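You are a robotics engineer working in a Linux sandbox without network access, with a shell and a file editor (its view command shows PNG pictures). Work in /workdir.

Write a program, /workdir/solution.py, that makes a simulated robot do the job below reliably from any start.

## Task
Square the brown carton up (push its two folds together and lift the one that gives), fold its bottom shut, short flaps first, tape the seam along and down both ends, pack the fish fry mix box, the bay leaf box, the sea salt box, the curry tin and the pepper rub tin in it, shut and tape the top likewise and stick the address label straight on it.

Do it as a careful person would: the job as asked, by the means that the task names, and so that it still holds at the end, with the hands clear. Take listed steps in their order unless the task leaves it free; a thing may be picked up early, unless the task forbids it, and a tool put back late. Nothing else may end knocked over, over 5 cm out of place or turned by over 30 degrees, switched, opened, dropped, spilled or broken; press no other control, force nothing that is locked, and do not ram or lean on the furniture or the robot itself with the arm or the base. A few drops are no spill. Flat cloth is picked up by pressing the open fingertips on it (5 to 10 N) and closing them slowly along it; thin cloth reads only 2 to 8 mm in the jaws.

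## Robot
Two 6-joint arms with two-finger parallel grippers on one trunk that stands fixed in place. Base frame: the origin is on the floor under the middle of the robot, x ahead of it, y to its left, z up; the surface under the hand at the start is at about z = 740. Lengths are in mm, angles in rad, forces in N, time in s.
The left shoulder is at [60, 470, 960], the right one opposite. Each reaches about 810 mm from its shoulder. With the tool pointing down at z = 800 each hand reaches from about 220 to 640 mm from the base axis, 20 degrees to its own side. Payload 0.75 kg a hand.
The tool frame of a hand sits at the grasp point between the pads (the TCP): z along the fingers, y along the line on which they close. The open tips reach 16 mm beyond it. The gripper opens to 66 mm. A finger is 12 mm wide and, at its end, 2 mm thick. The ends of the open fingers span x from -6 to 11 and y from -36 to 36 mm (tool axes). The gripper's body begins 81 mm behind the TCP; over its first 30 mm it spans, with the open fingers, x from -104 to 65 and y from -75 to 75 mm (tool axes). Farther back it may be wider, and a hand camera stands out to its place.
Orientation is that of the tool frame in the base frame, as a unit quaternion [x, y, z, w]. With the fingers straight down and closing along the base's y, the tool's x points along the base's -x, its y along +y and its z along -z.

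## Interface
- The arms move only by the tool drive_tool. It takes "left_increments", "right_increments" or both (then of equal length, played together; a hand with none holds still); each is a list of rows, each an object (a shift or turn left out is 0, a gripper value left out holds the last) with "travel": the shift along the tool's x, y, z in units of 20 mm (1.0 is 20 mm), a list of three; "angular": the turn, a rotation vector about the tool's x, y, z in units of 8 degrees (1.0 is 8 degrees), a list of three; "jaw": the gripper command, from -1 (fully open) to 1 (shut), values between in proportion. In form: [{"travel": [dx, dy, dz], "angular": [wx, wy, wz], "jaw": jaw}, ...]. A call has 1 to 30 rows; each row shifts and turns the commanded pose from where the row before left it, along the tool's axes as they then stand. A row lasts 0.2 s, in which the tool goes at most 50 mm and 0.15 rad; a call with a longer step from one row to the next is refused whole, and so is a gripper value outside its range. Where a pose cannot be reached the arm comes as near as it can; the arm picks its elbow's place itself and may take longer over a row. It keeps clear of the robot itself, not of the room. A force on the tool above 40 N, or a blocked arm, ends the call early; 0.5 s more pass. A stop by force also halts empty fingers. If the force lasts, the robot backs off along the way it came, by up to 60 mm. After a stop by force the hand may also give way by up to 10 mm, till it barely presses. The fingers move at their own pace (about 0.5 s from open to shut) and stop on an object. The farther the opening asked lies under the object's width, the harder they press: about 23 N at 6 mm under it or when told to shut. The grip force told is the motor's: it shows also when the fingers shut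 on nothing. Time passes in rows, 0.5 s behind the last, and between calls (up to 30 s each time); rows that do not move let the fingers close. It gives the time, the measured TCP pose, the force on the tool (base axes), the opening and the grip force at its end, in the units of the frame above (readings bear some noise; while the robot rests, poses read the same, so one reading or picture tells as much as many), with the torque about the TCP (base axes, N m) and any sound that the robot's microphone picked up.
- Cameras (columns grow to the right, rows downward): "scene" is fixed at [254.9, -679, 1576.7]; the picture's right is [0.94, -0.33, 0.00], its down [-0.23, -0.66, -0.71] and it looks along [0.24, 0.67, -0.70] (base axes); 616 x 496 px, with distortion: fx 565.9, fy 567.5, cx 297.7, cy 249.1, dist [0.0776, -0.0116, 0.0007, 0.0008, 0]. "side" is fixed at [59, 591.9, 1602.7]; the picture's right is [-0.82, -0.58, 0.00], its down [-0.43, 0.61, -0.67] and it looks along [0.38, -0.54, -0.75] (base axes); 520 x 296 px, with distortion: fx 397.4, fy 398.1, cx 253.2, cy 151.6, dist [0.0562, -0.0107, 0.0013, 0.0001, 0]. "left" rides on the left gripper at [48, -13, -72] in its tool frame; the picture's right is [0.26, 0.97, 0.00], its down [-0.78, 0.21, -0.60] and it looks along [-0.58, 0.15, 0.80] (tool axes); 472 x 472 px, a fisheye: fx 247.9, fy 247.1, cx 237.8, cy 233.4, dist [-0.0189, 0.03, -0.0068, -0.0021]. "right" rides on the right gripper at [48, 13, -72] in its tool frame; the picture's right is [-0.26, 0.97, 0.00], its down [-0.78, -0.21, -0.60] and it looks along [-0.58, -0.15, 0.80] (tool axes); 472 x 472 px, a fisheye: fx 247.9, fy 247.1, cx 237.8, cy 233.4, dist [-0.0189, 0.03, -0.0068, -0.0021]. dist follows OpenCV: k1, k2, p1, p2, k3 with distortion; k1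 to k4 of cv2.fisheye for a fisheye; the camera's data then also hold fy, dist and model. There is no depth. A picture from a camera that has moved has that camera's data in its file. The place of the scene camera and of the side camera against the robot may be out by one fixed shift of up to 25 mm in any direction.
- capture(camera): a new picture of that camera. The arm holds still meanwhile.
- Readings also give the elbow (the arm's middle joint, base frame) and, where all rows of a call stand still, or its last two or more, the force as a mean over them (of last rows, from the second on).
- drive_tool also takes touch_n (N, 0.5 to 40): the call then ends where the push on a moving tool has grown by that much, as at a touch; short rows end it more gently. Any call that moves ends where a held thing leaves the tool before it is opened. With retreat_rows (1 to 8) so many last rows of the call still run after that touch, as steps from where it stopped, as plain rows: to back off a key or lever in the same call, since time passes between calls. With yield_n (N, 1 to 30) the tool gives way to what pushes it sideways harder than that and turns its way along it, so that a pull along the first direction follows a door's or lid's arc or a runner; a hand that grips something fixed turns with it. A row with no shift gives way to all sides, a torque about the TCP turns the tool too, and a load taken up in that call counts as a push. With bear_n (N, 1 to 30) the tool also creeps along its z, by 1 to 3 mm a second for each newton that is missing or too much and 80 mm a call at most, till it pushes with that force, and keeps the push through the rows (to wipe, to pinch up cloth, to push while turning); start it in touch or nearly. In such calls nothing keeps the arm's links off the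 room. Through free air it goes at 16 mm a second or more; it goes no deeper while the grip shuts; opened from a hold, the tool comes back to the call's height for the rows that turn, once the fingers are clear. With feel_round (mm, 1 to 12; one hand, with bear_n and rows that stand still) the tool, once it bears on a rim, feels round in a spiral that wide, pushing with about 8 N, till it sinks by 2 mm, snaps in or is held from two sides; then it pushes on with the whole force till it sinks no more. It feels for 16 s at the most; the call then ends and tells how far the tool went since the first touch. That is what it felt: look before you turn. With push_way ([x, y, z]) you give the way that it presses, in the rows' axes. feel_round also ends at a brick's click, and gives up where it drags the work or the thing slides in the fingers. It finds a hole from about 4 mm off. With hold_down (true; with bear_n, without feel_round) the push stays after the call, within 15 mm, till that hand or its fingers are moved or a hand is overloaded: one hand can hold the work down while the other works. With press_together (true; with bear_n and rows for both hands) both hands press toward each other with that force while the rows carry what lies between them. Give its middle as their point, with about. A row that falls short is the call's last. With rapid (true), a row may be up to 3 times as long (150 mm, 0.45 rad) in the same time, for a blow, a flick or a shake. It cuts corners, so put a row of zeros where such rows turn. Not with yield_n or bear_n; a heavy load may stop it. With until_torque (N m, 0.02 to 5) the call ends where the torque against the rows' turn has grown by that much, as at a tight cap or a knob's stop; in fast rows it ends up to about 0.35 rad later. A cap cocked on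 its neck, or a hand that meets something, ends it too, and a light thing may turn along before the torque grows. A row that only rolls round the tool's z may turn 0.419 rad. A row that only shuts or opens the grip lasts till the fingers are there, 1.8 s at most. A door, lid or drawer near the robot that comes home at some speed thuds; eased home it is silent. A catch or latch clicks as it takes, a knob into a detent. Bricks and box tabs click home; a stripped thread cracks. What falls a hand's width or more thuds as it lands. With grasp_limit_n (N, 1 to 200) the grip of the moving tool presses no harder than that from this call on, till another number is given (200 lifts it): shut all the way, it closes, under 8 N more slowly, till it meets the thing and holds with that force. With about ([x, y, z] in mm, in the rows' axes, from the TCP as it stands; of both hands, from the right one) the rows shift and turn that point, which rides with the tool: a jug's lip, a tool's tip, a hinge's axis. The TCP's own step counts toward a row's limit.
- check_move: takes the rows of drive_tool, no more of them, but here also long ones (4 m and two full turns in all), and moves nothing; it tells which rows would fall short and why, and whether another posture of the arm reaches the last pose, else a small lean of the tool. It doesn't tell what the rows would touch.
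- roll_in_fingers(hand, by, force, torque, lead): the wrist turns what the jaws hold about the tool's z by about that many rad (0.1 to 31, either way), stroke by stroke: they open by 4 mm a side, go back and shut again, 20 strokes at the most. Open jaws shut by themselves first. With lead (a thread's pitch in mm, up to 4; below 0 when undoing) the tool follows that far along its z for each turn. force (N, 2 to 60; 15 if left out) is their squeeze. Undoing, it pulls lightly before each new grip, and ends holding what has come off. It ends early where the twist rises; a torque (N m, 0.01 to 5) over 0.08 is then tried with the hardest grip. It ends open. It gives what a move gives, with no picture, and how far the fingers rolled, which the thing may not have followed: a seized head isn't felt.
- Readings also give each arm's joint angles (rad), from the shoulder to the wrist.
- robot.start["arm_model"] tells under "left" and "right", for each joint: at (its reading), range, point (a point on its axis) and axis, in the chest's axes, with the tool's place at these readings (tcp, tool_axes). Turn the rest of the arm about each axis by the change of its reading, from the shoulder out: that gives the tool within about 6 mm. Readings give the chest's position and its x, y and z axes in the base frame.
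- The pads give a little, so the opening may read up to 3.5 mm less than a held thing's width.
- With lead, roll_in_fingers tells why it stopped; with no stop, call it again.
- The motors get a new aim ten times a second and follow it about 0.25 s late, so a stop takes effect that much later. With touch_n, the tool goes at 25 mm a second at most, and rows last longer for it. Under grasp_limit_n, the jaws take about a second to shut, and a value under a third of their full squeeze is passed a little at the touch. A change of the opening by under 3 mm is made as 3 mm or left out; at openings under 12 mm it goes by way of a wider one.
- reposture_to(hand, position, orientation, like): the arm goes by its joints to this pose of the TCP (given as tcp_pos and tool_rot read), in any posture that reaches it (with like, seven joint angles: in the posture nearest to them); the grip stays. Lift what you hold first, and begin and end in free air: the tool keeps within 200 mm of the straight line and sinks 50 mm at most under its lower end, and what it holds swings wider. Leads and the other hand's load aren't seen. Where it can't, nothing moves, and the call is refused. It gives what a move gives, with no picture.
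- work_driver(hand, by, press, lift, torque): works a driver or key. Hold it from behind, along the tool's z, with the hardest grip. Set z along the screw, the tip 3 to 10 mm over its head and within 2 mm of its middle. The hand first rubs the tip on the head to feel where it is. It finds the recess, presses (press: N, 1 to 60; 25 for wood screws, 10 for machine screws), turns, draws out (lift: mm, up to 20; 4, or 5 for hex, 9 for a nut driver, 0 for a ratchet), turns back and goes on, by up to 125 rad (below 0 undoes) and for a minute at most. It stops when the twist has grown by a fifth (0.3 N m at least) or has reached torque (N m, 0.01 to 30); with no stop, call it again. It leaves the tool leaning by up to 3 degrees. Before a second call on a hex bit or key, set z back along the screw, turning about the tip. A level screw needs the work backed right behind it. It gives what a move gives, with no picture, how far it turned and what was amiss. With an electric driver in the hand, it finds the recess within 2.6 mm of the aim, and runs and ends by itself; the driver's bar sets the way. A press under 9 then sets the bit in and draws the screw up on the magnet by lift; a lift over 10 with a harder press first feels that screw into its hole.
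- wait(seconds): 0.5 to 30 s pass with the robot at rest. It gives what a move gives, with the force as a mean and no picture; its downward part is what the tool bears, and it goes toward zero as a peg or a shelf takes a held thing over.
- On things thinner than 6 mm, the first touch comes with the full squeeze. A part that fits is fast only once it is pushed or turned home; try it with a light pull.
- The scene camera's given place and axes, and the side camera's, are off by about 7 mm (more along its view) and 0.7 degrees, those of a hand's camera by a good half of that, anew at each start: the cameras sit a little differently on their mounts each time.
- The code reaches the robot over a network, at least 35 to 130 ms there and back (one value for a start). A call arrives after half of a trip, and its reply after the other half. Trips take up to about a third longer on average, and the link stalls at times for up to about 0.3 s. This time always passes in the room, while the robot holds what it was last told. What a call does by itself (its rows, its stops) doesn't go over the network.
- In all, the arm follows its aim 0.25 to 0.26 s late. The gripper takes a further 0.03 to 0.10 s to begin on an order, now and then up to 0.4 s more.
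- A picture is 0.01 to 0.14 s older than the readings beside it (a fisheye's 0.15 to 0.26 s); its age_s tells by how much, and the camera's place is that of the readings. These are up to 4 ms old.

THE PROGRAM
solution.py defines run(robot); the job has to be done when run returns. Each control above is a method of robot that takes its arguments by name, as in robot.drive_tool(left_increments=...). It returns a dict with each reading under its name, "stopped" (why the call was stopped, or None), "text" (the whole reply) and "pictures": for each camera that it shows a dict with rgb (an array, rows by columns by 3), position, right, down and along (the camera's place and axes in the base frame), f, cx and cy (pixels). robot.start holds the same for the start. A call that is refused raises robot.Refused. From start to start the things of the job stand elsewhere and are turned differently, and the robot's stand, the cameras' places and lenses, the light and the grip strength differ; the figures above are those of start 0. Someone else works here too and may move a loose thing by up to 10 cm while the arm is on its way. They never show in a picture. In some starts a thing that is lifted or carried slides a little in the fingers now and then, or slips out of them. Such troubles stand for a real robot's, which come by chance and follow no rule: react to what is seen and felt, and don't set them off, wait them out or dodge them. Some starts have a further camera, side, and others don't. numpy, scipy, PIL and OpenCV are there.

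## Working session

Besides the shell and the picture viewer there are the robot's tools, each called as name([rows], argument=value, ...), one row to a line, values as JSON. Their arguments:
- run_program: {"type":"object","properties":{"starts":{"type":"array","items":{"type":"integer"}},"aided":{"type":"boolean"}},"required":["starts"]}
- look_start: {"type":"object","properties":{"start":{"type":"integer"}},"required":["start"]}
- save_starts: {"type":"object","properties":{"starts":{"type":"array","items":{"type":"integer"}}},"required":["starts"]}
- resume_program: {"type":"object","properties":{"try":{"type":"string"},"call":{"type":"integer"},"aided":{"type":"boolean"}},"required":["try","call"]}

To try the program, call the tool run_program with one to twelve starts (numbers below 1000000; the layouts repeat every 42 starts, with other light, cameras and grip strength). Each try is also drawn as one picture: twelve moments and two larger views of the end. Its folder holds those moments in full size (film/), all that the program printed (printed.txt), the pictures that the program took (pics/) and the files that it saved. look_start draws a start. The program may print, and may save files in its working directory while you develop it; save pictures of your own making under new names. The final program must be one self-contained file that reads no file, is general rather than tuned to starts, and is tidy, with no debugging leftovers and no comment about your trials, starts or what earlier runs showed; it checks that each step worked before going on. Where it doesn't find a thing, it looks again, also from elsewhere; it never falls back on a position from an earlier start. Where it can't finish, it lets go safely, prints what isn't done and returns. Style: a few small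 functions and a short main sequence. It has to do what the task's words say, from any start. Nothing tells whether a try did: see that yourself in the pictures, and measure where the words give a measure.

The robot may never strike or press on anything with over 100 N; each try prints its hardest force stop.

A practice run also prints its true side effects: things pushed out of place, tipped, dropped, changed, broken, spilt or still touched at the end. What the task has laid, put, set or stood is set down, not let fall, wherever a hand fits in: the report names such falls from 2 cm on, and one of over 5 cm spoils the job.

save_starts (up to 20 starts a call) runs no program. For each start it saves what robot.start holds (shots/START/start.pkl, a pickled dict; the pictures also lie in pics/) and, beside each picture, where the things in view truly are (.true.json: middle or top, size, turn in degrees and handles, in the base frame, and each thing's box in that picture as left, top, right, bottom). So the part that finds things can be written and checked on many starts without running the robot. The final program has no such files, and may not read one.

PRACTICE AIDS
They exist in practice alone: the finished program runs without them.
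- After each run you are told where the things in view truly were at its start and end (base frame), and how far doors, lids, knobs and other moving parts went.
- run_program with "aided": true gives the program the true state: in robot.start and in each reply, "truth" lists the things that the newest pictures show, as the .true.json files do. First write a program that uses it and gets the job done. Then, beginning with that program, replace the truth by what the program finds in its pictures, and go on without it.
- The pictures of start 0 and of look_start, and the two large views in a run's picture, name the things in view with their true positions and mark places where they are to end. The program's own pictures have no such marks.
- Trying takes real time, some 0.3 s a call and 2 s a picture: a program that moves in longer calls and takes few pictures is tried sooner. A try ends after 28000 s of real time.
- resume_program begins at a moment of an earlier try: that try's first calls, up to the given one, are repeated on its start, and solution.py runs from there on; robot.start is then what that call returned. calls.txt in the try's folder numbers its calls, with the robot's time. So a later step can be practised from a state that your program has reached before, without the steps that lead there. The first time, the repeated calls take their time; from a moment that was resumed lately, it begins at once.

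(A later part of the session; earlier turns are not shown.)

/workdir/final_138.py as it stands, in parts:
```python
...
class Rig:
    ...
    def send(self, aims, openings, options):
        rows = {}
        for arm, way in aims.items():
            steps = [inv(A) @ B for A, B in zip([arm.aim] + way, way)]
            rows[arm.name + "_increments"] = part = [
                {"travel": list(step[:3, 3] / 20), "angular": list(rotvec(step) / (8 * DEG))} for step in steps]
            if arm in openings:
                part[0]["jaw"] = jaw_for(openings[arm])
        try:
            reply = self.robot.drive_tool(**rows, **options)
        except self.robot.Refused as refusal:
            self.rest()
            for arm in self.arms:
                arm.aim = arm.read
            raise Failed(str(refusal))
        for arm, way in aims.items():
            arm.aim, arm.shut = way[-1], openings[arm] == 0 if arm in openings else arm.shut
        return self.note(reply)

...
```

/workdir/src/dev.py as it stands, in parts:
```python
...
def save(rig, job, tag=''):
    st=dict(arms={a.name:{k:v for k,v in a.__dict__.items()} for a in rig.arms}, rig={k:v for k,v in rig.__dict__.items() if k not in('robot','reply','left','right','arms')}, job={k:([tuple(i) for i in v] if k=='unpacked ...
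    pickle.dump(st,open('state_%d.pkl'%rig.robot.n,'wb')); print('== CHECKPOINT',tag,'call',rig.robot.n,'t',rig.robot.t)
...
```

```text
truly, parts that move: brown carton left bottom flap turns from 90 (shut) to 0 (open) degrees: 0 at the start, 0 to 90 on the way, 89.7 at the end; brown carton left wall turns from 90 (shut) to 0 (open) degrees: 2 at the start, 2 to 135 on the way, 89.5 at the end; brown carton front bottom flap turns from 90 (shut) to 0 (open) degrees: 0 at the start, 0 to 90.3 on the way, 90 at the end; brown carton left top flap turns from 90 (shut) to 0 (open) degrees: 0 at the start, -0.7 to 90 on the way, 89.9 at the end; brown carton front top flap turns from 90 (shut) to 0 (open) degrees: 0 at the start, -4.4 to 90.3 on the way, 90.2 at the end; brown carton back bottom flap turns from 90 (shut) to 0 (open) degrees: 0 at the start, 0 to 90.3 on the way, 90 at the end; brown carton back wall turns from 90 (shut) to 0 (open) degrees: 178 at the start, 45 to 178 on the way, 90.5 at the end; brown carton back top flap turns from 90 (shut) to 0 (open) degrees: 0 at the start, -0.6 to 90.3 on the way, 90.1 at the end
The carton is packed, taped and labelled.

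start 437: the program ran to its end; ended at 1103 s after 732 calls; force stops 0; side effects: none; picture: runs/138_start437/film.png
truly, at the start (base frame, mm): brown carton middle [409.0, 53.0, 742.0], turned -71.0 degrees; fish fry mix box middle [418.0, 462.0, 772.0], turned -13.0 degrees; brown carton inside top [367.0, 39.0, 828.0], turned -71.0 degrees; bay leaf box middle [343.0, 380.0, 767.0], turned -13.0 degrees; sea salt box middle [417.0, 260.0, 769.0], turned -13.0 degrees; curry tin middle [445.0, 351.0, 772.0], turned -16.0 degrees; pepper rub tin middle [316.0, 289.0, 772.0], turned -16.0 degrees; address label middle [665.0, -375.0, 815.0], turned -117.0 degrees; seasoning board middle [393.0, 371.0, 746.0], turned -16.0 degrees; brown carton left top flap middle [482.0, 116.0, 749.0], turned to 0.0 degrees (shut 90.0, open 0.0); brown carton front bottom flap middle [321.0, 22.0, 742.0], turned to 0.0 degrees (shut 90.0, open 0.0); brown carton left bottom flap middle [313.0, 57.0, 749.0], turned to 0.0 degrees (shut 90.0, open 0.0); brown carton back bottom flap middle [377.0, -138.0, 752.0], turned to 0.0 degrees (shut 90.0, open 0.0); brown carton left wall middle [398.0, 87.0, 749.0], turned to 2.0 degrees (shut 90.0, open 0.0); brown carton front top flap middle [498.0, 84.0, 742.0], turned to 0.0 degrees (shut 90.0, open 0.0); brown carton right bottom flap middle [392.0, -170.0, 745.0], turned to -0.0 degrees (shut 90.0, open 0.0)
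truly, at the end (base frame, mm): brown carton middle [447.0, -40.0, 792.0], turned -41.0 degrees; fish fry mix box middle [406.0, -158.0, 767.0], turned -38.0 degrees; bay leaf box middle [365.0, -26.0, 762.0], turned -43.0 degrees; sea salt box middle [320.0, -84.0, 765.0], turned -40.0 degrees; curry tin middle [470.0, -117.0, 767.0], turned 77.0 degrees; pepper rub tin middle [428.0, -78.0, 765.0], turned -146.0 degrees; address label middle [356.0, -137.0, 845.0], turned 50.0 degrees; brown carton left top flap middle [331.0, -53.0, 839.0], turned to 89.9 degrees (shut 90.0, open 0.0); brown carton left wall middle [298.0, -25.0, 792.0], turned to 89.8 degrees (shut 90.0, open 0.0); brown carton back top flap middle [361.0, -138.0, 843.0], turned to 90.1 degrees (shut 90.0, open 0.0); brown carton front top flap middle [418.0, -72.0, 843.0], turned to 90.2 degrees (shut 90.0, open 0.0); brown carton back wall middle [333.0, -171.0, 792.0], turned to 90.2 degrees (shut 90.0, open 0.0); brown carton right top flap middle [449.0, -157.0, 839.0], turned to 89.9 degrees (shut 90.0, open 0.0); brown carton left bottom flap middle [331.0, -53.0, 745.0], turned to 89.7 degrees (shut 90.0, open 0.0); red tape gun middle [419.0, -367.0, 769.0], turned -17.0 degrees; brown carton back bottom flap middle [361.0, -138.0, 742.0], turned to 90.0 degrees (shut 90.0, open 0.0)
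truly, parts that move: brown carton left top flap turns from 90 (shut) to 0 (open) degrees: 0 at the start, -2.3 to 90 on the way, 89.9 at the end; brown carton front bottom flap turns from 90 (shut) to 0 (open) degrees: 0 at the start, 0 to 90.3 on the way, 90 at the end; brown carton left bottom flap turns from 90 (shut) to 0 (open) degrees: 0 at the start, 0 to 90 on the way, 89.7 at the end; brown carton back bottom flap turns from 90 (shut) to 0 (open) degrees: 0 at the start, 0 to 90.3 on the way, 90 at the end; brown carton left wall turns from 90 (shut) to 0 (open) degrees: 2 at the start, 2 to 135 on the way, 89.8 at the end; brown carton front top flap turns from 90 (shut) to 0 (open) degrees: 0 at the start, -4.1 to 90.3 on the way, 90.2 at the end; brown carton right bottom flap turns from 90 (shut) to 0 (open) degrees: -0 at the start, -0 to 90 on the way, 89.7 at the end; brown carton back wall turns from 90 (shut) to 0 (open) degrees: 178 at the start, 45 to 178 on the way, 90.2 at the end
Trouble in packing item 1: the curry tin is not in the hand
The carton is packed, taped and labelled.

start 440: the program ran to its end; ended at 1034 s after 685 calls; force stops 0; side effects: none; picture: runs/138_start440/film.png
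truly, at the start (base frame, mm): brown carton middle [357.0, 1.0, 742.0], turned -79.0 degrees; fish fry mix box middle [505.0, 261.0, 772.0], turned -144.0 degrees; brown carton inside top [313.0, -7.0, 828.0], turned -79.0 degrees; bay leaf box middle [493.0, 373.0, 767.0], turned -144.0 degrees; sea salt box middle [355.0, 397.0, 769.0], turned -144.0 degrees; curry tin middle [405.0, 316.0, 772.0], turned -147.0 degrees; pepper rub tin middle [443.0, 454.0, 772.0], turned -147.0 degrees; address label middle [647.0, -387.0, 815.0], turned -98.0 degrees; brown carton left wall middle [350.0, 36.0, 749.0], turned to 2.0 degrees (shut 90.0, open 0.0); brown carton left bottom flap middle [262.0, 18.0, 749.0], turned to 0.0 degrees (shut 90.0, open 0.0); brown carton front bottom flap middle [265.0, -17.0, 742.0], turned to 0.0 degrees (shut 90.0, open 0.0); brown carton left top flap middle [438.0, 54.0, 749.0], turned to 0.0 degrees (shut 90.0, open 0.0); brown carton front top flap middle [449.0, 20.0, 742.0], turned to 0.0 degrees (shut 90.0, open 0.0); seasoning board middle [454.0, 341.0, 746.0], turned -147.0 degrees; brown carton back wall middle [391.0, -165.0, 752.0], turned to 178.0 degrees (shut 90.0, open 0.0); brown carton back bottom flap middle [299.0, -184.0, 752.0], turned to 0.0 degrees (shut 90.0, open 0.0)
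truly, at the end (base frame, mm): brown carton middle [458.0, -35.0, 792.0], turned -40.0 degrees; fish fry mix box middle [415.0, -157.0, 767.0], turned 140.0 degrees; brown carton inside top [403.0, -102.0, 748.0], turned -40.0 degrees; bay leaf box middle [378.0, -23.0, 762.0], turned 140.0 degrees; sea salt box middle [333.0, -84.0, 765.0], turned 141.0 degrees; curry tin middle [443.0, -72.0, 765.0], turned 80.0 degrees; pepper rub tin middle [488.0, -115.0, 767.0], turned -106.0 degrees; address label middle [371.0, -127.0, 845.0], turned 50.0 degrees; brown carton left top flap middle [343.0, -52.0, 839.0], turned to 89.9 degrees (shut 90.0, open 0.0); brown carton left wall middle [309.0, -24.0, 792.0], turned to 89.6 degrees (shut 90.0, open 0.0); brown carton front top flap middle [431.0, -68.0, 843.0], turned to 90.2 degrees (shut 90.0, open 0.0); brown carton back top flap middle [376.0, -136.0, 843.0], turned to 90.1 degrees (shut 90.0, open 0.0); brown carton back wall middle [348.0, -169.0, 792.0], turned to 90.4 degrees (shut 90.0, open 0.0); brown carton left bottom flap middle [343.0, -52.0, 745.0], turned to 89.7 degrees (shut 90.0, open 0.0); brown carton right top flap middle [463.0, -153.0, 839.0], turned to 89.9 degrees (shut 90.0, open 0.0); red tape gun middle [410.0, -356.0, 769.0], turned -9.0 degrees
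truly, parts that move: brown carton left wall turns from 90 (shut) to 0 (open) degrees: 2 at the start, 2 to 135 on the way, 89.6 at the end; brown carton left bottom flap turns from 90 (shut) to 0 (open) degrees: 0 at the start, 0 to 90 on the way, 89.7 at the end; brown carton front bottom flap turns from 90 (shut) to 0 (open) degrees: 0 at the start, 0 to 90.3 on the way, 90 at the end; brown carton left top flap turns from 90 (shut) to 0 (open) degrees: 0 at the start, -1.2 to 90 on the way, 89.9 at the end; brown carton front top flap turns from 90 (shut) to 0 (open) degrees: 0 at the start, -3.2 to 90.3 on the way, 90.2 at the end; brown carton back wall turns from 90 (shut) to 0 (open) degrees: 178 at the start, 45 to 178 on the way, 90.4 at the end; brown carton back bottom flap turns from 90 (shut) to 0 (open) degrees: 0 at the start, 0 to 90.3 on the way, 90 at the end; brown carton right bottom flap turns from 90 (shut) to 0 (open) degrees: -0 at the start, -0 to 90 on the way, 89.7 at the end
The carton is packed, taped and labelled.

start 443: the program ran to its end; ended at 1048 s after 705 calls; force stops 0; side effects: none; picture: runs/138_start443/film.png
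truly, at the start (base frame, mm): brown carton middle [395.0, -45.0, 742.0], turned -90.0 degrees; fish fry mix box middle [516.0, 203.0, 772.0], turned -164.0 degrees; brown carton inside top [350.0, -45.0, 828.0], turned -90.0 degrees; bay leaf box middle [542.0, 312.0, 767.0], turned -164.0 degrees; sea salt box middle [420.0, 381.0, 769.0], turned -164.0 degrees; curry tin middle [439.0, 288.0, 772.0], turned -167.0 degrees; pepper rub tin middle [522.0, 405.0, 772.0], turned -167.0 degrees; address label middle [639.0, -430.0, 815.0], turned -90.0 degrees; brown carton left bottom flap middle [305.0, -10.0, 749.0], turned to 0.0 degrees (shut 90.0, open 0.0); brown carton front bottom flap middle [301.0, -45.0, 742.0], turned to 0.0 degrees (shut 90.0, open 0.0); brown carton back bottom flap middle [301.0, -215.0, 752.0], turned to 0.0 degrees (shut 90.0, open 0.0); brown carton left wall middle [395.0, -10.0, 749.0], turned to 2.0 degrees (shut 90.0, open 0.0); brown carton back wall middle [395.0, -215.0, 752.0], turned to 178.0 degrees (shut 90.0, open 0.0); brown carton left top flap middle [485.0, -10.0, 749.0], turned to 0.0 degrees (shut 90.0, open 0.0); brown carton front top flap middle [489.0, -45.0, 742.0], turned to 0.0 degrees (shut 90.0, open 0.0); seasoning board middle [494.0, 296.0, 746.0], turned -167.0 degrees
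truly, at the end (base frame, mm): brown carton middle [451.0, -34.0, 792.0], turned -41.0 degrees; fish fry mix box middle [410.0, -157.0, 767.0], turned 140.0 degrees; brown carton inside top [394.0, -99.0, 748.0], turned -41.0 degrees; bay leaf box middle [370.0, -25.0, 762.0], turned -43.0 degrees; sea salt box middle [324.0, -85.0, 765.0], turned 141.0 degrees; curry tin middle [429.0, -73.0, 763.0], turned -80.0 degrees; pepper rub tin middle [480.0, -118.0, 767.0], turned -85.0 degrees; address label middle [364.0, -130.0, 845.0], turned 49.0 degrees; brown carton left top flap middle [335.0, -48.0, 839.0], turned to 89.9 degrees (shut 90.0, open 0.0); brown carton left wall middle [302.0, -20.0, 792.0], turned to 89.4 degrees (shut 90.0, open 0.0); brown carton front top flap middle [423.0, -66.0, 843.0], turned to 90.2 degrees (shut 90.0, open 0.0); brown carton back top flap middle [367.0, -133.0, 843.0], turned to 89.9 degrees (shut 90.0, open 0.0); brown carton back wall middle [338.0, -166.0, 792.0], turned to 90.6 degrees (shut 90.0, open 0.0); brown carton right top flap middle [454.0, -152.0, 839.0], turned to 89.9 degrees (shut 90.0, open 0.0); brown carton left bottom flap middle [335.0, -48.0, 745.0], turned to 89.7 degrees (shut 90.0, open 0.0); red tape gun middle [409.0, -446.0, 769.0], turned 0.0 degrees
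truly, parts that move: brown carton left bottom flap turns from 90 (shut) to 0 (open) degrees: 0 at the start, 0 to 90 on the way, 89.7 at the end; brown carton front bottom flap turns from 90 (shut) to 0 (open) degrees: 0 at the start, 0 to 90.3 on the way, 90 at the end; brown carton back bottom flap turns from 90 (shut) to 0 (open) degrees: 0 at the start, 0 to 90.3 on the way, 90 at the end; brown carton left wall turns from 90 (shut) to 0 (open) degrees: 2 at the start, 2 to 135 on the way, 89.4 at the end; brown carton back wall turns from 90 (shut) to 0 (open) degrees: 178 at the start, 45 to 178 on the way, 90.6 at the end; brown carton left top flap turns from 90 (shut) to 0 (open) degrees: 0 at the start, -1.1 to 90 on the way, 89.9 at the end; brown carton front top flap turns from 90 (shut) to 0 (open) degrees: 0 at the start, -3.4 to 90.3 on the way, 90.2 at the end; brown carton back top flap turns from 90 (shut) to 0 (open) degrees: 0 at the start, -1.3 to 90.3 on the way, 89.9 at the end
Trouble in packing item 1: the pepper rub tin is not where it was seen
The carton is packed, taped and labelled.

start 445: the program ran to its end; ended at 1092 s after 705 calls; force stops 0; side effects: none; picture: runs/138_start445/film.png
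truly, at the start (base frame, mm): brown carton middle [440.0, -21.0, 742.0], turned -78.0 degrees; fish fry mix box middle [458.0, 225.0, 772.0], turned 170.0 degrees; brown carton inside top [397.0, -30.0, 828.0], turned -78.0 degrees; bay leaf box middle [530.0, 311.0, 767.0], turned 170.0 degrees; sea salt box middle [451.0, 427.0, 769.0], turned 170.0 degrees; curry tin middle [427.0, 335.0, 772.0], turned 167.0 degrees; pepper rub tin middle [553.0, 403.0, 772.0], turned 167.0 degrees; address label middle [731.0, -414.0, 815.0], turned -56.0 degrees; brown carton left bottom flap middle [345.0, -6.0, 749.0], turned to 0.0 degrees (shut 90.0, open 0.0); brown carton front bottom flap middle [349.0, -41.0, 742.0], turned to 0.0 degrees (shut 90.0, open 0.0); brown carton left wall middle [433.0, 13.0, 749.0], turned to 2.0 degrees (shut 90.0, open 0.0); brown carton back bottom flap middle [385.0, -207.0, 752.0], turned to 0.0 degrees (shut 90.0, open 0.0); brown carton back wall middle [477.0, -187.0, 752.0], turned to 178.0 degrees (shut 90.0, open 0.0); brown carton right bottom flap middle [396.0, -240.0, 745.0], turned to -0.0 degrees (shut 90.0, open 0.0); brown carton left top flap middle [521.0, 33.0, 749.0], turned to 0.0 degrees (shut 90.0, open 0.0); brown carton front top flap middle [532.0, -1.0, 742.0], turned to 0.0 degrees (shut 90.0, open 0.0)
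truly, at the end (base frame, mm): brown carton middle [446.0, -39.0, 792.0], turned -40.0 degrees; fish fry mix box middle [403.0, -156.0, 767.0], turned 140.0 degrees; brown carton inside top [390.0, -105.0, 748.0], turned -40.0 degrees; bay leaf box middle [359.0, -26.0, 762.0], turned 142.0 degrees; sea salt box middle [320.0, -86.0, 765.0], turned 141.0 degrees; pepper rub tin middle [471.0, -118.0, 767.0], turned 57.0 degrees; address label middle [731.0, -414.0, 815.0], turned -56.0 degrees; brown carton left top flap middle [331.0, -54.0, 839.0], turned to 90.0 degrees (shut 90.0, open 0.0); brown carton front top flap middle [418.0, -72.0, 843.0], turned to 90.3 degrees (shut 90.0, open 0.0); label feeder middle [753.0, -400.0, 777.0], turned -56.0 degrees; brown carton left wall middle [298.0, -26.0, 792.0], turned to 89.5 degrees (shut 90.0, open 0.0); red tape gun middle [442.0, -462.0, 769.0], turned -34.0 degrees; brown carton back top flap middle [363.0, -139.0, 843.0], turned to 90.1 degrees (shut 90.0, open 0.0); brown carton left bottom flap middle [331.0, -54.0, 745.0], turned to 89.7 degrees (shut 90.0, open 0.0); brown carton right top flap middle [450.0, -157.0, 839.0], turned to 90.0 degrees (shut 90.0, open 0.0); brown carton back wall middle [335.0, -172.0, 792.0], turned to 90.5 degrees (shut 90.0, open 0.0)
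truly, parts that move: brown carton left bottom flap turns from 90 (shut) to 0 (open) degrees: 0 at the start, 0 to 90 on the way, 89.7 at the end; brown carton front bottom flap turns from 90 (shut) to 0 (open) degrees: 0 at the start, -0.1 to 90.3 on the way, 90 at the end; brown carton left wall turns from 90 (shut) to 0 (open) degrees: 2 at the start, 2 to 135 on the way, 89.5 at the end; brown carton back bottom flap turns from 90 (shut) to 0 (open) degrees: 0 at the start, 0 to 90.3 on the way, 90 at the end; brown carton back wall turns from 90 (shut) to 0 (open) degrees: 178 at the start, 45 to 178 on the way, 90.5 at the end; brown carton right bottom flap turns from 90 (shut) to 0 (open) degrees: -0 at the start, -0 to 90 on the way, 89.7 at the end; brown carton left top flap turns from 90 (shut) to 0 (open) degrees: 0 at the start, -0.7 to 90 on the way, 90 at the end; brown carton front top flap turns from 90 (shut) to 0 (open) degrees: 0 at the start, -3.7 to 90.3 on the way, 90.3 at the end
Trouble in sticking the label on: the address label is not where it was seen
Trouble in sticking the label on: the address label is not where it was seen
Trouble in sticking the label on: the address label is not where it was seen
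Trouble in sticking the label on: the address label is not where it was seen
Trouble in sticking the label on: the address label is not where it was seen
Not done: sticking the label on, putting the tape gun back, checking the label

start 448: the program ran to its end; ended at 1120 s after 719 calls; force stops 0; side effects: none; picture: runs/138_start448/film.png
truly, at the start (base frame, mm): brown carton middle [480.0, 38.0, 742.0], turned -98.0 degrees; fish fry mix box middle [527.0, 392.0, 772.0], turned 79.0 degrees; brown carton inside top [436.0, 45.0, 828.0], turned -98.0 degrees; bay leaf box middle [612.0, 320.0, 767.0], turned 79.0 degrees; sea salt box middle [729.0, 397.0, 769.0], turned 79.0 degrees; curry tin middle [637.0, 422.0, 772.0], turned 76.0 degrees; pepper rub tin middle [704.0, 295.0, 772.0], turned 76.0 degrees; address label middle [697.0, -360.0, 815.0], turned -81.0 degrees; brown carton back bottom flap middle [362.0, -116.0, 752.0], turned to 0.0 degrees (shut 90.0, open 0.0); brown carton right bottom flap middle [361.0, -151.0, 745.0], turned to -0.0 degrees (shut 90.0, open 0.0); brown carton front bottom flap middle [387.0, 52.0, 742.0], turned to 0.0 degrees (shut 90.0, open 0.0); brown carton left bottom flap middle [396.0, 86.0, 749.0], turned to 0.0 degrees (shut 90.0, open 0.0); brown carton back wall middle [455.0, -130.0, 752.0], turned to 178.0 degrees (shut 90.0, open 0.0); brown carton right wall middle [450.0, -165.0, 745.0], turned to 2.0 degrees (shut 90.0, open 0.0); brown carton left wall middle [485.0, 73.0, 749.0], turned to 2.0 degrees (shut 90.0, open 0.0); seasoning board middle [619.0, 370.0, 746.0], turned 76.0 degrees
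truly, at the end (base frame, mm): brown carton middle [453.0, -3.0, 792.0], turned -39.0 degrees; fish fry mix box middle [417.0, -121.0, 767.0], turned -40.0 degrees; brown carton inside top [399.0, -71.0, 748.0], turned -39.0 degrees; bay leaf box middle [373.0, 8.0, 762.0], turned -42.0 degrees; sea salt box middle [328.0, -56.0, 765.0], turned 145.0 degrees; curry tin middle [436.0, -36.0, 763.0], turned 45.0 degrees; pepper rub tin middle [482.0, -83.0, 767.0], turned 52.0 degrees; address label middle [370.0, -96.0, 845.0], turned 53.0 degrees; brown carton left top flap middle [337.0, -22.0, 839.0], turned to 89.9 degrees (shut 90.0, open 0.0); brown carton left wall middle [304.0, 5.0, 792.0], turned to 89.8 degrees (shut 90.0, open 0.0); brown carton front top flap middle [426.0, -37.0, 843.0], turned to 90.2 degrees (shut 90.0, open 0.0); brown carton back top flap middle [371.0, -105.0, 843.0], turned to 90.0 degrees (shut 90.0, open 0.0); brown carton back wall middle [344.0, -139.0, 792.0], turned to 90.2 degrees (shut 90.0, open 0.0); brown carton left bottom flap middle [337.0, -22.0, 745.0], turned to 89.7 degrees (shut 90.0, open 0.0); brown carton right top flap middle [460.0, -120.0, 839.0], turned to 89.9 degrees (shut 90.0, open 0.0); brown carton back bottom flap middle [371.0, -105.0, 742.0], turned to 90.0 degrees (shut 90.0, open 0.0)
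truly, parts that move: brown carton back bottom flap turns from 90 (shut) to 0 (open) degrees: 0 at the start, -0.4 to 90.3 on the way, 90 at the end; brown carton right bottom flap turns from 90 (shut) to 0 (open) degrees: -0 at the start, -0 to 90 on the way, 89.7 at the end; brown carton front bottom flap turns from 90 (shut) to 0 (open) degrees: 0 at the start, -0.1 to 90.3 on the way, 90 at the end; brown carton left bottom flap turns from 90 (shut) to 0 (open) degrees: 0 at the start, 0 to 90 on the way, 89.7 at the end; brown carton back wall turns from 90 (shut) to 0 (open) degrees: 178 at the start, 45 to 178 on the way, 90.2 at the end; brown carton right wall turns from 90 (shut) to 0 (open) degrees: 2 at the start, 2 to 135 on the way, 89.8 at the end; brown carton left wall turns from 90 (shut) to 0 (open) degrees: 2 at the start, 2 to 135 on the way, 89.8 at the end; brown carton right top flap turns from 90 (shut) to 0 (open) degrees: -0 at the start, -0 to 90 on the way, 89.9 at the end
The carton is packed, taped and labelled.

start 450: the program ran to its end; ended at 1052 s after 699 calls; force stops 0; side effects: none; picture: runs/138_start450/film.png
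truly, at the start (base frame, mm): brown carton middle [395.0, 5.0, 742.0], turned -90.0 degrees; fish fry mix box middle [530.0, 442.0, 772.0], turned -9.0 degrees; brown carton inside top [350.0, 5.0, 828.0], turned -90.0 degrees; bay leaf box middle [460.0, 355.0, 767.0], turned -9.0 degrees; sea salt box middle [540.0, 240.0, 769.0], turned -9.0 degrees; curry tin middle [562.0, 332.0, 772.0], turned -12.0 degrees; pepper rub tin middle [437.0, 263.0, 772.0], turned -12.0 degrees; address label middle [639.0, -380.0, 815.0], turned -90.0 degrees; seasoning board middle [510.0, 349.0, 746.0], turned -12.0 degrees; brown carton back bottom flap middle [301.0, -165.0, 752.0], turned to 0.0 degrees (shut 90.0, open 0.0); brown carton back wall middle [395.0, -165.0, 752.0], turned to 178.0 degrees (shut 90.0, open 0.0); brown carton front bottom flap middle [301.0, 5.0, 742.0], turned to 0.0 degrees (shut 90.0, open 0.0); brown carton left bottom flap middle [305.0, 40.0, 749.0], turned to 0.0 degrees (shut 90.0, open 0.0); brown carton right bottom flap middle [305.0, -200.0, 745.0], turned to -0.0 degrees (shut 90.0, open 0.0); brown carton left wall middle [395.0, 40.0, 749.0], turned to 2.0 degrees (shut 90.0, open 0.0); brown carton right wall middle [395.0, -200.0, 745.0], turned to 2.0 degrees (shut 90.0, open 0.0)
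truly, at the end (base frame, mm): brown carton middle [444.0, -42.0, 792.0], turned -40.0 degrees; fish fry mix box middle [406.0, -162.0, 767.0], turned -41.0 degrees; brown carton inside top [388.0, -108.0, 748.0], turned -40.0 degrees; bay leaf box middle [368.0, -34.0, 762.0], turned -43.0 degrees; sea salt box middle [323.0, -95.0, 765.0], turned -38.0 degrees; curry tin middle [475.0, -123.0, 767.0], turned -83.0 degrees; pepper rub tin middle [431.0, -80.0, 765.0], turned 66.0 degrees; address label middle [356.0, -131.0, 845.0], turned 51.0 degrees; brown carton left top flap middle [328.0, -57.0, 839.0], turned to 89.9 degrees (shut 90.0, open 0.0); brown carton left wall middle [295.0, -29.0, 792.0], turned to 89.8 degrees (shut 90.0, open 0.0); brown carton back top flap middle [360.0, -142.0, 843.0], turned to 90.0 degrees (shut 90.0, open 0.0); brown carton front top flap middle [416.0, -75.0, 843.0], turned to 90.2 degrees (shut 90.0, open 0.0); brown carton back wall middle [332.0, -175.0, 792.0], turned to 90.2 degrees (shut 90.0, open 0.0); brown carton right top flap middle [448.0, -159.0, 839.0], turned to 89.9 degrees (shut 90.0, open 0.0); brown carton left bottom flap middle [328.0, -57.0, 745.0], turned to 89.7 degrees (shut 90.0, open 0.0); red tape gun middle [410.0, -394.0, 769.0], turned -1.0 degrees
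truly, parts that move: brown carton back bottom flap turns from 90 (shut) to 0 (open) degrees: 0 at the start, 0 to 90.3 on the way, 90 at the end; brown carton back wall turns from 90 (shut) to 0 (open) degrees: 178 at the start, 45 to 178 on the way, 90.2 at the end; brown carton front bottom flap turns from 90 (shut) to 0 (open) degrees: 0 at the start, 0 to 90.3 on the way, 90 at the end; brown carton left bottom flap turns from 90 (shut) to 0 (open) degrees: 0 at the start, 0 to 90 on the way, 89.7 at the end; brown carton right bottom flap turns from 90 (shut) to 0 (open) degrees: -0 at the start, -0 to 90 on the way, 89.7 at the end; brown carton left wall turns from 90 (shut) to 0 (open) degrees: 2 at the start, 2 to 135 on the way, 89.8 at the end; brown carton right wall turns from 90 (shut) to 0 (open) degrees: 2 at the start, 2 to 135 on the way, 89.8 at the end; brown carton back top flap turns from 90 (shut) to 0 (open) degrees: 0 at the start, -0.7 to 90.3 on the way, 90 at the end
The carton is packed, taped and labelled.

start 452: the program ran to its end; ended at 1093 s after 685 calls; force stops 0; side effects: none; picture: runs/138_start452/film.png
truly, at the start (base frame, mm): fish fry mix box middle [458.0, 175.0, 772.0], turned 180.0 degrees; brown carton inside top [350.0, -45.0, 828.0], turned -90.0 degrees; bay leaf box middle [514.0, 272.0, 767.0], turned 180.0 degrees; sea salt box middle [417.0, 373.0, 769.0], turned 180.0 degrees; curry tin middle [409.0, 278.0, 772.0], turned 177.0 degrees; pepper rub tin middle [522.0, 367.0, 772.0], turned 177.0 degrees; address label middle [639.0, -430.0, 815.0], turned -90.0 degrees; brown carton front bottom flap middle [301.0, -45.0, 742.0], turned to 0.0 degrees (shut 90.0, open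 0.0); brown carton left bottom flap middle [305.0, -10.0, 749.0], turned to 0.0 degrees (shut 90.0, open 0.0); brown carton left wall middle [395.0, -10.0, 749.0], turned to 2.0 degrees (shut 90.0, open 0.0); brown carton back bottom flap middle [301.0, -215.0, 752.0], turned to 0.0 degrees (shut 90.0, open 0.0); brown carton back wall middle [395.0, -215.0, 752.0], turned to 178.0 degrees (shut 90.0, open 0.0); brown carton right bottom flap middle [305.0, -250.0, 745.0], turned to -0.0 degrees (shut 90.0, open 0.0); brown carton right wall middle [395.0, -250.0, 745.0], turned to 2.0 degrees (shut 90.0, open 0.0); brown carton front top flap middle [489.0, -45.0, 742.0], turned to 0.0 degrees (shut 90.0, open 0.0); brown carton left top flap middle [485.0, -10.0, 749.0], turned to 0.0 degrees (shut 90.0, open 0.0)
truly, at the end (base frame, mm): brown carton middle [446.0, -32.0, 792.0], turned -40.0 degrees; brown carton inside top [391.0, -99.0, 748.0], turned -40.0 degrees; sea salt box middle [327.0, -88.0, 765.0], turned 143.0 degrees; curry tin middle [429.0, -71.0, 765.0], turned 59.0 degrees; pepper rub tin middle [480.0, -117.0, 767.0], turned -151.0 degrees; address label middle [358.0, -129.0, 845.0], turned 51.0 degrees; brown carton left top flap middle [331.0, -48.0, 839.0], turned to 89.9 degrees (shut 90.0, open 0.0); brown carton left wall middle [298.0, -21.0, 792.0], turned to 89.4 degrees (shut 90.0, open 0.0); brown carton back top flap middle [364.0, -133.0, 843.0], turned to 90.1 degrees (shut 90.0, open 0.0); brown carton front top flap middle [419.0, -65.0, 843.0], turned to 90.2 degrees (shut 90.0, open 0.0); brown carton back wall middle [336.0, -166.0, 792.0], turned to 90.6 degrees (shut 90.0, open 0.0); brown carton right top flap middle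 [451.0, -150.0, 839.0], turned to 89.9 degrees (shut 90.0, open 0.0); brown carton left bottom flap middle [331.0, -48.0, 745.0], turned to 89.7 degrees (shut 90.0, open 0.0); brown carton back bottom flap middle [364.0, -133.0, 742.0], turned to 90.0 degrees (shut 90.0, open 0.0); red tape gun middle [408.0, -445.0, 769.0], turned -1.0 degrees; brown carton right wall middle [484.0, -177.0, 792.0], turned to 89.4 degrees (shut 90.0, open 0.0)
truly, parts that move: brown carton front bottom flap turns from 90 (shut) to 0 (open) degrees: 0 at the start, 0 to 90.3 on the way, 90 at the end; brown carton left bottom flap turns from 90 (shut) to 0 (open) degrees: 0 at the start, 0 to 90 on the way, 89.7 at the end; brown carton left wall turns from 90 (shut) to 0 (open) degrees: 2 at the start, 2 to 135 on the way, 89.4 at the end; brown carton back bottom flap turns from 90 (shut) to 0 (open) degrees: 0 at the start, 0 to 90.3 on the way, 90 at the end; brown carton back wall turns from 90 (shut) to 0 (open) degrees: 178 at the start, 45 to 178 on the way, 90.6 at the end; brown carton right bottom flap turns from 90 (shut) to 0 (open) degrees: -0 at the start, -0 to 90 on the way, 89.7 at the end; brown carton right wall turns from 90 (shut) to 0 (open) degrees: 2 at the start, 2 to 135 on the way, 89.4 at the end; brown carton front top flap turns from 90 (shut) to 0 (open) degrees: 0 at the start, -4.3 to 90.3 on the way, 90.2 at the end
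The carton is packed, taped and labelled.

start 454: the program ran to its end; ended at 1124 s after 715 calls; force stops 0; side effects: none; picture: runs/138_start454/film.png
truly, at the start (base frame, mm): brown carton middle [395.0, 34.0, 742.0], turned -70.0 degrees; fish fry mix box middle [390.0, 337.0, 772.0], turned 95.0 degrees; brown carton inside top [353.0, 19.0, 828.0], turned -70.0 degrees; bay leaf box middle [492.0, 291.0, 767.0], turned 95.0 degrees; sea salt box middle [583.0, 398.0, 769.0], turned 95.0 degrees; curry tin middle [488.0, 396.0, 772.0], turned 92.0 degrees; pepper rub tin middle [587.0, 293.0, 772.0], turned 92.0 degrees; address label middle [685.0, -385.0, 815.0], turned -90.0 degrees; brown carton left bottom flap middle [298.0, 37.0, 749.0], turned to 0.0 degrees (shut 90.0, open 0.0); brown carton front bottom flap middle [306.0, 3.0, 742.0], turned to 0.0 degrees (shut 90.0, open 0.0); brown carton left wall middle [383.0, 67.0, 749.0], turned to 2.0 degrees (shut 90.0, open 0.0); brown carton back bottom flap middle [364.0, -157.0, 752.0], turned to 0.0 degrees (shut 90.0, open 0.0); brown carton back wall middle [452.0, -126.0, 752.0], turned to 178.0 degrees (shut 90.0, open 0.0); brown carton right bottom flap middle [379.0, -189.0, 745.0], turned to -0.0 degrees (shut 90.0, open 0.0); brown carton left top flap middle [468.0, 98.0, 749.0], turned to 0.0 degrees (shut 90.0, open 0.0); brown carton front top flap middle [483.0, 66.0, 742.0], turned to 0.0 degrees (shut 90.0, open 0.0)
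truly, at the end (base frame, mm): brown carton middle [453.0, -38.0, 792.0], turned -41.0 degrees; fish fry mix box middle [419.0, -160.0, 767.0], turned -42.0 degrees; brown carton inside top [397.0, -104.0, 748.0], turned -41.0 degrees; bay leaf box middle [377.0, -29.0, 762.0], turned 139.0 degrees; sea salt box middle [335.0, -90.0, 765.0], turned -40.0 degrees; curry tin middle [437.0, -72.0, 763.0], turned 165.0 degrees; pepper rub tin middle [483.0, -122.0, 767.0], turned 22.0 degrees; address label middle [361.0, -132.0, 845.0], turned 49.0 degrees; brown carton left top flap middle [338.0, -53.0, 839.0], turned to 89.9 degrees (shut 90.0, open 0.0); brown carton left wall middle [305.0, -25.0, 792.0], turned to 89.7 degrees (shut 90.0, open 0.0); brown carton back top flap middle [369.0, -138.0, 843.0], turned to 90.0 degrees (shut 90.0, open 0.0); brown carton front top flap middle [425.0, -71.0, 843.0], turned to 90.2 degrees (shut 90.0, open 0.0); brown carton back wall middle [341.0, -170.0, 792.0], turned to 90.3 degrees (shut 90.0, open 0.0); brown carton right top flap middle [457.0, -155.0, 839.0], turned to 89.9 degrees (shut 90.0, open 0.0); brown carton left bottom flap middle [338.0, -53.0, 745.0], turned to 89.7 degrees (shut 90.0, open 0.0); red tape gun middle [412.0, -364.0, 769.0], turned 25.0 degrees
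truly, parts that move: brown carton left bottom flap turns from 90 (shut) to 0 (open) degrees: 0 at the start, 0 to 90 on the way, 89.7 at the end; brown carton front bottom flap turns from 90 (shut) to 0 (open) degrees: 0 at the start, 0 to 90.3 on the way, 90 at the end; brown carton left wall turns from 90 (shut) to 0 (open) degrees: 2 at the start, 2 to 135 on the way, 89.7 at the end; brown carton back bottom flap turns from 90 (shut) to 0 (open) degrees: 0 at the start, 0 to 90.3 on the way, 90 at the end; brown carton back wall turns from 90 (shut) to 0 (open) degrees: 178 at the start, 45 to 178 on the way, 90.3 at the end; brown carton right bottom flap turns from 90 (shut) to 0 (open) degrees: -0 at the start, -0 to 90 on the way, 89.7 at the end; brown carton left top flap turns from 90 (shut) to 0 (open) degrees: 0 at the start, -0.8 to 90 on the way, 89.9 at the end; brown carton front top flap turns from 90 (shut) to 0 (open) degrees: 0 at the start, -3.2 to 90.3 on the way, 90.2 at the end
The carton is packed, taped and labelled.

start 457: the program ran to its end; ended at 1163 s after 740 calls; force stops 0; side effects: none; picture: runs/138_start457/film.png
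truly, at the start (base frame, mm): brown carton middle [395.0, 55.0, 742.0], turned -90.0 degrees; fish fry mix box middle [522.0, 438.0, 772.0], turned -89.0 degrees; brown carton inside top [350.0, 55.0, 828.0], turned -90.0 degrees; bay leaf box middle [423.0, 491.0, 767.0], turned -89.0 degrees; sea salt box middle [325.0, 391.0, 769.0], turned -89.0 degrees; curry tin middle [420.0, 386.0, 772.0], turned -92.0 degrees; pepper rub tin middle [329.0, 496.0, 772.0], turned -92.0 degrees; address label middle [639.0, -330.0, 815.0], turned -90.0 degrees; brown carton front bottom flap middle [301.0, 55.0, 742.0], turned to 0.0 degrees (shut 90.0, open 0.0); brown carton left bottom flap middle [305.0, 90.0, 749.0], turned to 0.0 degrees (shut 90.0, open 0.0); brown carton left wall middle [395.0, 90.0, 749.0], turned to 2.0 degrees (shut 90.0, open 0.0); brown carton back wall middle [395.0, -115.0, 752.0], turned to 178.0 degrees (shut 90.0, open 0.0); brown carton back bottom flap middle [301.0, -115.0, 752.0], turned to 0.0 degrees (shut 90.0, open 0.0); brown carton front top flap middle [489.0, 55.0, 742.0], turned to 0.0 degrees (shut 90.0, open 0.0); brown carton left top flap middle [485.0, 90.0, 749.0], turned to 0.0 degrees (shut 90.0, open 0.0); brown carton right bottom flap middle [305.0, -150.0, 745.0], turned to -0.0 degrees (shut 90.0, open 0.0)
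truly, at the end (base frame, mm): brown carton middle [456.0, -34.0, 792.0], turned -41.0 degrees; fish fry mix box middle [414.0, -149.0, 767.0], turned -41.0 degrees; brown carton inside top [399.0, -99.0, 748.0], turned -41.0 degrees; bay leaf box middle [372.0, -20.0, 762.0], turned 142.0 degrees; sea salt box middle [330.0, -78.0, 765.0], turned -40.0 degrees; curry tin middle [485.0, -112.0, 767.0], turned 166.0 degrees; pepper rub tin middle [438.0, -64.0, 763.0], turned -12.0 degrees; address label middle [364.0, -129.0, 845.0], turned 50.0 degrees; brown carton left top flap middle [340.0, -48.0, 839.0], turned to 89.9 degrees (shut 90.0, open 0.0); brown carton left wall middle [307.0, -19.0, 792.0], turned to 89.6 degrees (shut 90.0, open 0.0); brown carton back top flap middle [370.0, -133.0, 843.0], turned to 89.8 degrees (shut 90.0, open 0.0); brown carton front top flap middle [427.0, -67.0, 843.0], turned to 90.2 degrees (shut 90.0, open 0.0); brown carton back wall middle [342.0, -165.0, 792.0], turned to 90.4 degrees (shut 90.0, open 0.0); brown carton right top flap middle [458.0, -152.0, 839.0], turned to 89.9 degrees (shut 90.0, open 0.0); brown carton left bottom flap middle [340.0, -48.0, 745.0], turned to 89.7 degrees (shut 90.0, open 0.0); red tape gun middle [408.0, -347.0, 769.0], turned 0.0 degrees
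truly, parts that move: brown carton front bottom flap turns from 90 (shut) to 0 (open) degrees: 0 at the start, 0 to 90.3 on the way, 90 at the end; brown carton left bottom flap turns from 90 (shut) to 0 (open) degrees: 0 at the start, 0 to 90 on the way, 89.7 at the end; brown carton left wall turns from 90 (shut) to 0 (open) degrees: 2 at the start, 2 to 134.2 on the way, 89.6 at the end; brown carton back wall turns from 90 (shut) to 0 (open) degrees: 178 at the start, 45.8 to 178 on the way, 90.4 at the end; brown carton back bottom flap turns from 90 (shut) to 0 (open) degrees: 0 at the start, 0 to 90.3 on the way, 90 at the end; brown carton front top flap turns from 90 (shut) to 0 (open) degrees: 0 at the start, -3.9 to 90.3 on the way, 90.2 at the end; brown carton left top flap turns from 90 (shut) to 0 (open) degrees: 0 at the start, -1.1 to 90 on the way, 89.9 at the end; brown carton right bottom flap turns from 90 (shut) to 0 (open) degrees: -0 at the start, -0 to 90 on the way, 89.7 at the end
Trouble in packing item 2: stopped in row 1 (left hand): the held thing left the tool; the commanded pose is now the measured one
The carton is packed, taped and labelled.
```

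```bash
cd /workdir; cat src/70_label.py; sed -n 1,112p src/35_find.py; tail -62 runs/138_start445/calls.txt | tr '\n' ';' | sed 's/drive_tool/d/g'; ls runs/138_start445/pics | tail -60 | grep png | tr '\n' ' '
```

```text
# ---------------------------------------------------------------- the label
# Label frame: origin on the table under its middle, y from the end that overhangs the feeder to the other.

FEEDER, PINCH = 75.0, -39.0
LABEL = Shape([Face(FEEDER * Z, 38 * X, 57 * Y, WHITE)], "the address label", 0.55)
ON_BOX = placed(0, 43, -90 * DEG, 52.5 - FEEDER)


def pinching(label, grip, back=0.0, up=0.0, pitch=42.0):
    """Tool pose that holds the label's end, drawn back and up from a label's place."""
    return label @ shift(0, PINCH - back, FEEDER + up) @ turn(X, -pitch * DEG) @ grip


def label_grip(arm, label, place):
    """The grip that is easiest on the wrist both at the feeder and on the box."""
    def ease(grip):
        poses = [pinching(label, grip, *step) for step in ((0, 0), (70, 80), (130, 60), (130, 200))]
        return min(arm.slack(T) for T in poses + [pinching(place, grip, *step, 27) for step in ((-22, 85), (0, 10), (60, 60))])

    grips = [tool(np.zeros(3), heading((90 + swivel) * DEG), side * Z, (4, 0, 16))
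             for swivel in range(-40, 41, 10) for side in (1, -1)]
    return max(grips, key=lambda grip: min(ease(grip), 0.35) + 0.2 * grip[1, 2])


def peel_label(rig, guess, place):
    """Pinch the label's free end and draw it off the feeder. Returns the grip."""
    arm = rig.right
    label = find(rig, LABEL, guess, [arm])
    grip = label_grip(arm, label, place)
    label = close_in(rig, arm, LABEL, label, pinching(np.eye(4), grip, 70, 80), pinching(np.eye(4), grip, 32, 2), 36, 60)
    rig.move({arm: pinching(label, grip)}, 40)
    rig.settle({arm: pinching(label, grip)}, 1)
    rig.grip({arm: 0})
    rig.move({arm: [pinching(label, grip, *step) for step in ((5, 14), (40, 22), (80, 30), (130, 60))]}, 60)
    rig.move({arm: pinching(label, grip, 130, 200)})
    return grip


def lay_label(rig, job, grip):
    """Lay the hanging label far end first, and draw the lower finger out from under its near end."""
    def at(back, up):
        return pinching(job.box @ ON_BOX, grip, back, up, 27)

    arm = rig.right
    rig.swing({arm: at(-22, 130)})
    seen = lying([rig.look(rig.left)], box_shape(job.box, SHUT), job.box)
    if seen is not None and not near(seen, job.box, 15, 6):
        job.box = seen
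    rig.move({arm: [at(-22, 130), at(-22, 85)]})
    rig.settle({arm: at(-22, 85)}, 1.5)
    rig.move({arm: [at(-22, 62), at(-10, 40), at(-2, 20), at(-2, 12)]}, 40)
    rig.move({arm: [at(-2, 15), at(0, 20)]}, 12, {arm: 20})
    rig.move({arm: [at(15, 21), at(35, 26), at(60, 70)]}, 40)


def rub_down(rig, box):
    """Press the label on along its middle."""
    def dab(x, up, force):
        return arm.pressing(box @ fingertips(np.array([x, 43, 52.5 + up]), unit(Y - X), 55 * DEG, Z), -force * Z)

    arm = rig.right
    rig.swing({arm: dab(40, 90, 0)}, {arm: 0})
    for x in 40, 0, -40:
        rig.move({arm: [dab(x, 20, 0), dab(x, 0, 2), dab(x, 0, 8), dab(x, 0, 8), dab(x, 22, 0)]}, 60)
    rig.lift(100, arm)


def stick_label(rig, job):
    box = place_box(rig, job, taping_spot(job), SHUT)
    if not job.peeled or all(lying(views, LABEL, box @ ON_BOX) is None for views in looks(rig, box[:3, 3], rig.arms)):
        grip, job.peeled = peel_label(rig, job.label, box @ ON_BOX), True
        lay_label(rig, job, grip)
    rub_down(rig, job.box)
    find(rig, LABEL, job.box @ ON_BOX, rig.arms)


def check_label(rig, job):
    place = find_box(rig, job.box, SHUT) @ ON_BOX
    if not near(find(rig, LABEL, place, rig.arms), place, 20, 7):
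        raise Failed("the label is not straight on the box")


# ---------------------------------------------------------------- finding things

BOTTOM_UP, TOP_UP, TRAY = TABLE + 135.5, TABLE + 52.5, TABLE + 12
OPEN, CREASED, FOLDED, SHUT = (0, 0, 0, 0), (38, 38, 0, 0), (87, 87, 48, 48), (90, 90, 90, 90)
FLAT = Shape([Face(np.array([0, 0, 10.0]), 205 * X, 134 * Y, CARD)], "the flat carton", 0.5)
GUN = Shape(drum((33, 10, 30), 54, 48, ORANGE) + block((-90, -16.5, 29), (127, 22, 22), RED)
            + [Face(np.array([33, 10, 55.5]), 36.5 * X, 36.5 * Y, RED, True)], "the tape gun", 0.62)


def on_flap(hinge, out, angle, radius):
    """Point on a flap's outer face, and its normal, when it is folded in by `angle`."""
    normal = out * np.cos(angle) + Z * np.sin(angle)
    return hinge + radius * (Z * np.cos(angle) - out * np.sin(angle)) + 2 * normal, normal


def box_shape(box, angles, part=None):
    """Four walls down to the table and their flaps (left, right, near, far), folded in by `angles`."""
    walls, flaps, foot = [], [], TABLE - box[2, 3]
    for out, angle in zip((X, -X, Y, -Y), angles):
        along, (half, width, hinge) = np.cross(Z, out), (124, 89, 46.5) if out[0] else (89, 124, 50.5)
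        middle, normal = on_flap((half - 2) * out + hinge * Z, out, angle * DEG, 42.5)
        walls.append(Face(half * out + (hinge + foot) / 2 * Z, width * along, (hinge - foot) / 2 * Z, CARD))
        flaps.append(Face(middle, (width - 3) * along, 42.5 * np.cross(normal, along), CARD))
    return Shape(walls + flaps, "the box", 0.3, part)


def views_from(rig, goals):
    """Pictures by the open hands from those of the goals that they can reach."""
    goals = {arm: T for arm, T in goals.items() if arm.slack(T) > 0.1}
    if goals:
        rig.swing(goals, {arm: 66 for arm in goals})
        rig.rest()
    return {arm: rig.look(arm) for arm in goals}


def looks(rig, target, arms):
    """Pictures of a place by the given hands, each time from elsewhere."""
    def vantage(arm, back, aside, up):
        poses = [gaze(target + (-back - k, (aside - k) * arm.side, up), target, np.pi, 0.17) for k in (0, 50, 100, 150)]
        return max(poses, key=lambda T: arm.slack(T) > 0.1)

    for offsets in (100, 250, 290), (170, 220, 330), (60, 150, 400):
        views = views_from(rig, {arm: vantage(arm, *offsets) for arm in arms})
        if views:
            yield list(views.values())


def lying(views, shape, guess, leeway=1.0):
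    """The place of a thing on its level, also if it has been moved from the guess, or None."""
    fits = [match(views, shape, guess, (far, far, 0, 0, 0, askew * shape.turned))
            for far, askew in ((12, 6), (20, 55), (55, 18))]
    place, quality = max(fits, key=lambda fit: fit[1] - 0.08 * gap(fit[0], guess)[1])
    return place if quality > leeway * shape.least and gap(place, guess)[0] < 160 else None


def find(rig, shape, guess, arms):
    """Look till a thing is seen where it was expected, or has been seen from two places."""
    earlier = []
    for views in looks(rig, guess[:3, 3], arms):
        place = lying(earlier + views, shape, guess)
        if place is not None and (earlier or near(place, guess, 6, 2.5)):
            return place
        earlier, guess = ([], guess) if place is None else (views, place)
    raise Failed(f"{shape.name} is not found")


def find_box(rig, guess, flaps, arms=None):
    return find(rig, box_shape(guess, flaps), guess, arms or rig.arms)


def check_flaps(rig, guess, flaps, raised, arms):
    """Find the box, each of whose long flaps must fit clearly better at its angle than at `raised`."""
    def fit(k, angle):
        places = np.array([box @ shift(*offset) for offset in RANDOM.normal(0, 3, (60, 3))])
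        return fit_of(views, box_shape(box, (*flaps[:k], angle, *flaps[k + 1:]), [4 + k]), places, 2).max()

    for views in looks(rig, guess[:3, 3], arms):
        box = lying(views, box_shape(guess, flaps), guess)
        if box is not None:
            ratio = max(fit(k, raised) / fit(k, flaps[k]) for k in (2, 3))
            print("   flaps", flaps, round(ratio, 2))
            if ratio < 0.85:
                return box
    raise Failed("the flaps are not down")


def find_flat(rig, guess):
    """Each camera is fitted on its own, so this works before the calibration too."""
    for views in looks(rig, guess[:3, 3], rig.arms):
        places = []
        for view in views:
            sight = rough_sight(view, guess)
            if sight:
                T = view.T @ inv(sight[0])
                places.append([*view.on_level(T[:3, 3], TABLE)[:2], yaw_of(T)])
        if places:
            return placed(*np.mean(places, axis=0))
    raise Failed("the flat carton is not found")


def check_still(rig, shape, place, arms):
    """Look from where the hands are whether a thing has been moved while they were on their way."""
    views = [rig.look(arm) for arm in arms]
    _, quality = match(views, shape, place, (4, 4, 0, 0, 0, 2))
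    seen, better = match(views, shape, place, (50, 50, 0, 0, 0, 12))
    print("   still", shape.name, round(quality, 2), round(better, 2), round(gap(seen, place)[0]))
    if better > max(1.3 * quality, shape.least) and not near(seen, place, 24, 11):
        raise Failed(f"{shape.name} has been moved")


644 992.4 s d;645 996.6 s d;646 1001.2 s d;647 1002.3 s wait;648 1002.4 s capture;649 1002.6 s capture;650 1006.6 s d;651 1007.7 s wait;652 1007.8 s capture;653 1009.4 s d;654 1010.5 s wait;655 1010.6 s capture;656 1015.0 s d;657 1016.1 s wait;658 1016.2 s capture;659 1017.9 s d;660 1018.7 s d;661 1018.9 s capture;662 1020.7 s d;663 1023.0 s d;664 1024.2 s d;665 1028.4 s d;666 1032.9 s d;667 1034.0 s wait;668 1034.1 s capture;669 1034.4 s capture;670 1038.1 s d;671 1039.2 s wait;672 1039.4 s capture;673 1041.0 s d;674 1042.1 s wait;675 1042.3 s capture;676 1046.7 s d;677 1047.8 s wait;678 1047.9 s capture;679 1049.6 s d;680 1050.5 s d;681 1050.6 s capture;682 1052.4 s d;683 1054.7 s d;684 1055.9 s d;685 1060.1 s d;686 1064.7 s d;687 1065.8 s wait;688 1065.9 s capture;689 1066.0 s capture;690 1069.9 s d;691 1071.0 s wait;692 1071.1 s capture;693 1072.7 s d;694 1073.8 s wait;695 1074.0 s capture;696 1078.2 s d;697 1079.3 s wait;698 1079.4 s capture;699 1081.2 s d;700 1082.0 s d;701 1082.1 s capture;702 1084.0 s d;703 1086.2 s d;704 1087.4 s d;705 1091.7 s d;658_left.png 659_right.png 662_right.png 665_right.png 669_right.png 672_right.png 679_left.png 680_right.png 683_right.png 686_right.png 689_right.png 692_right.png 700_left.png 701_right.png 704_right.png 707_right.png 710_right.png 713_right.png 720_left.png 721_right.png 724_right.png 727_right.png 730_right.png 733_right.png 741_left.png 742_right.png 745_right.png 748_right.png 751_right.png 754_right.png 
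```

```bash
cd /workdir && python3 - <<'EOF'
import glob
from PIL import Image,ImageDraw
fs=sorted(glob.glob('runs/138_start445/pics/*right.png'))[-6:]
W=Image.new('RGB',(472*3,472*2))
for k,f in enumerate(fs):
    im=Image.open(f).convert('RGB'); ImageDraw.Draw(im).text((5,5),f[-13:]); W.paste(im,(472*(k%3),472*(k//3)))
W.save('v/a.png')
EOF
```

```text
(no output)
```

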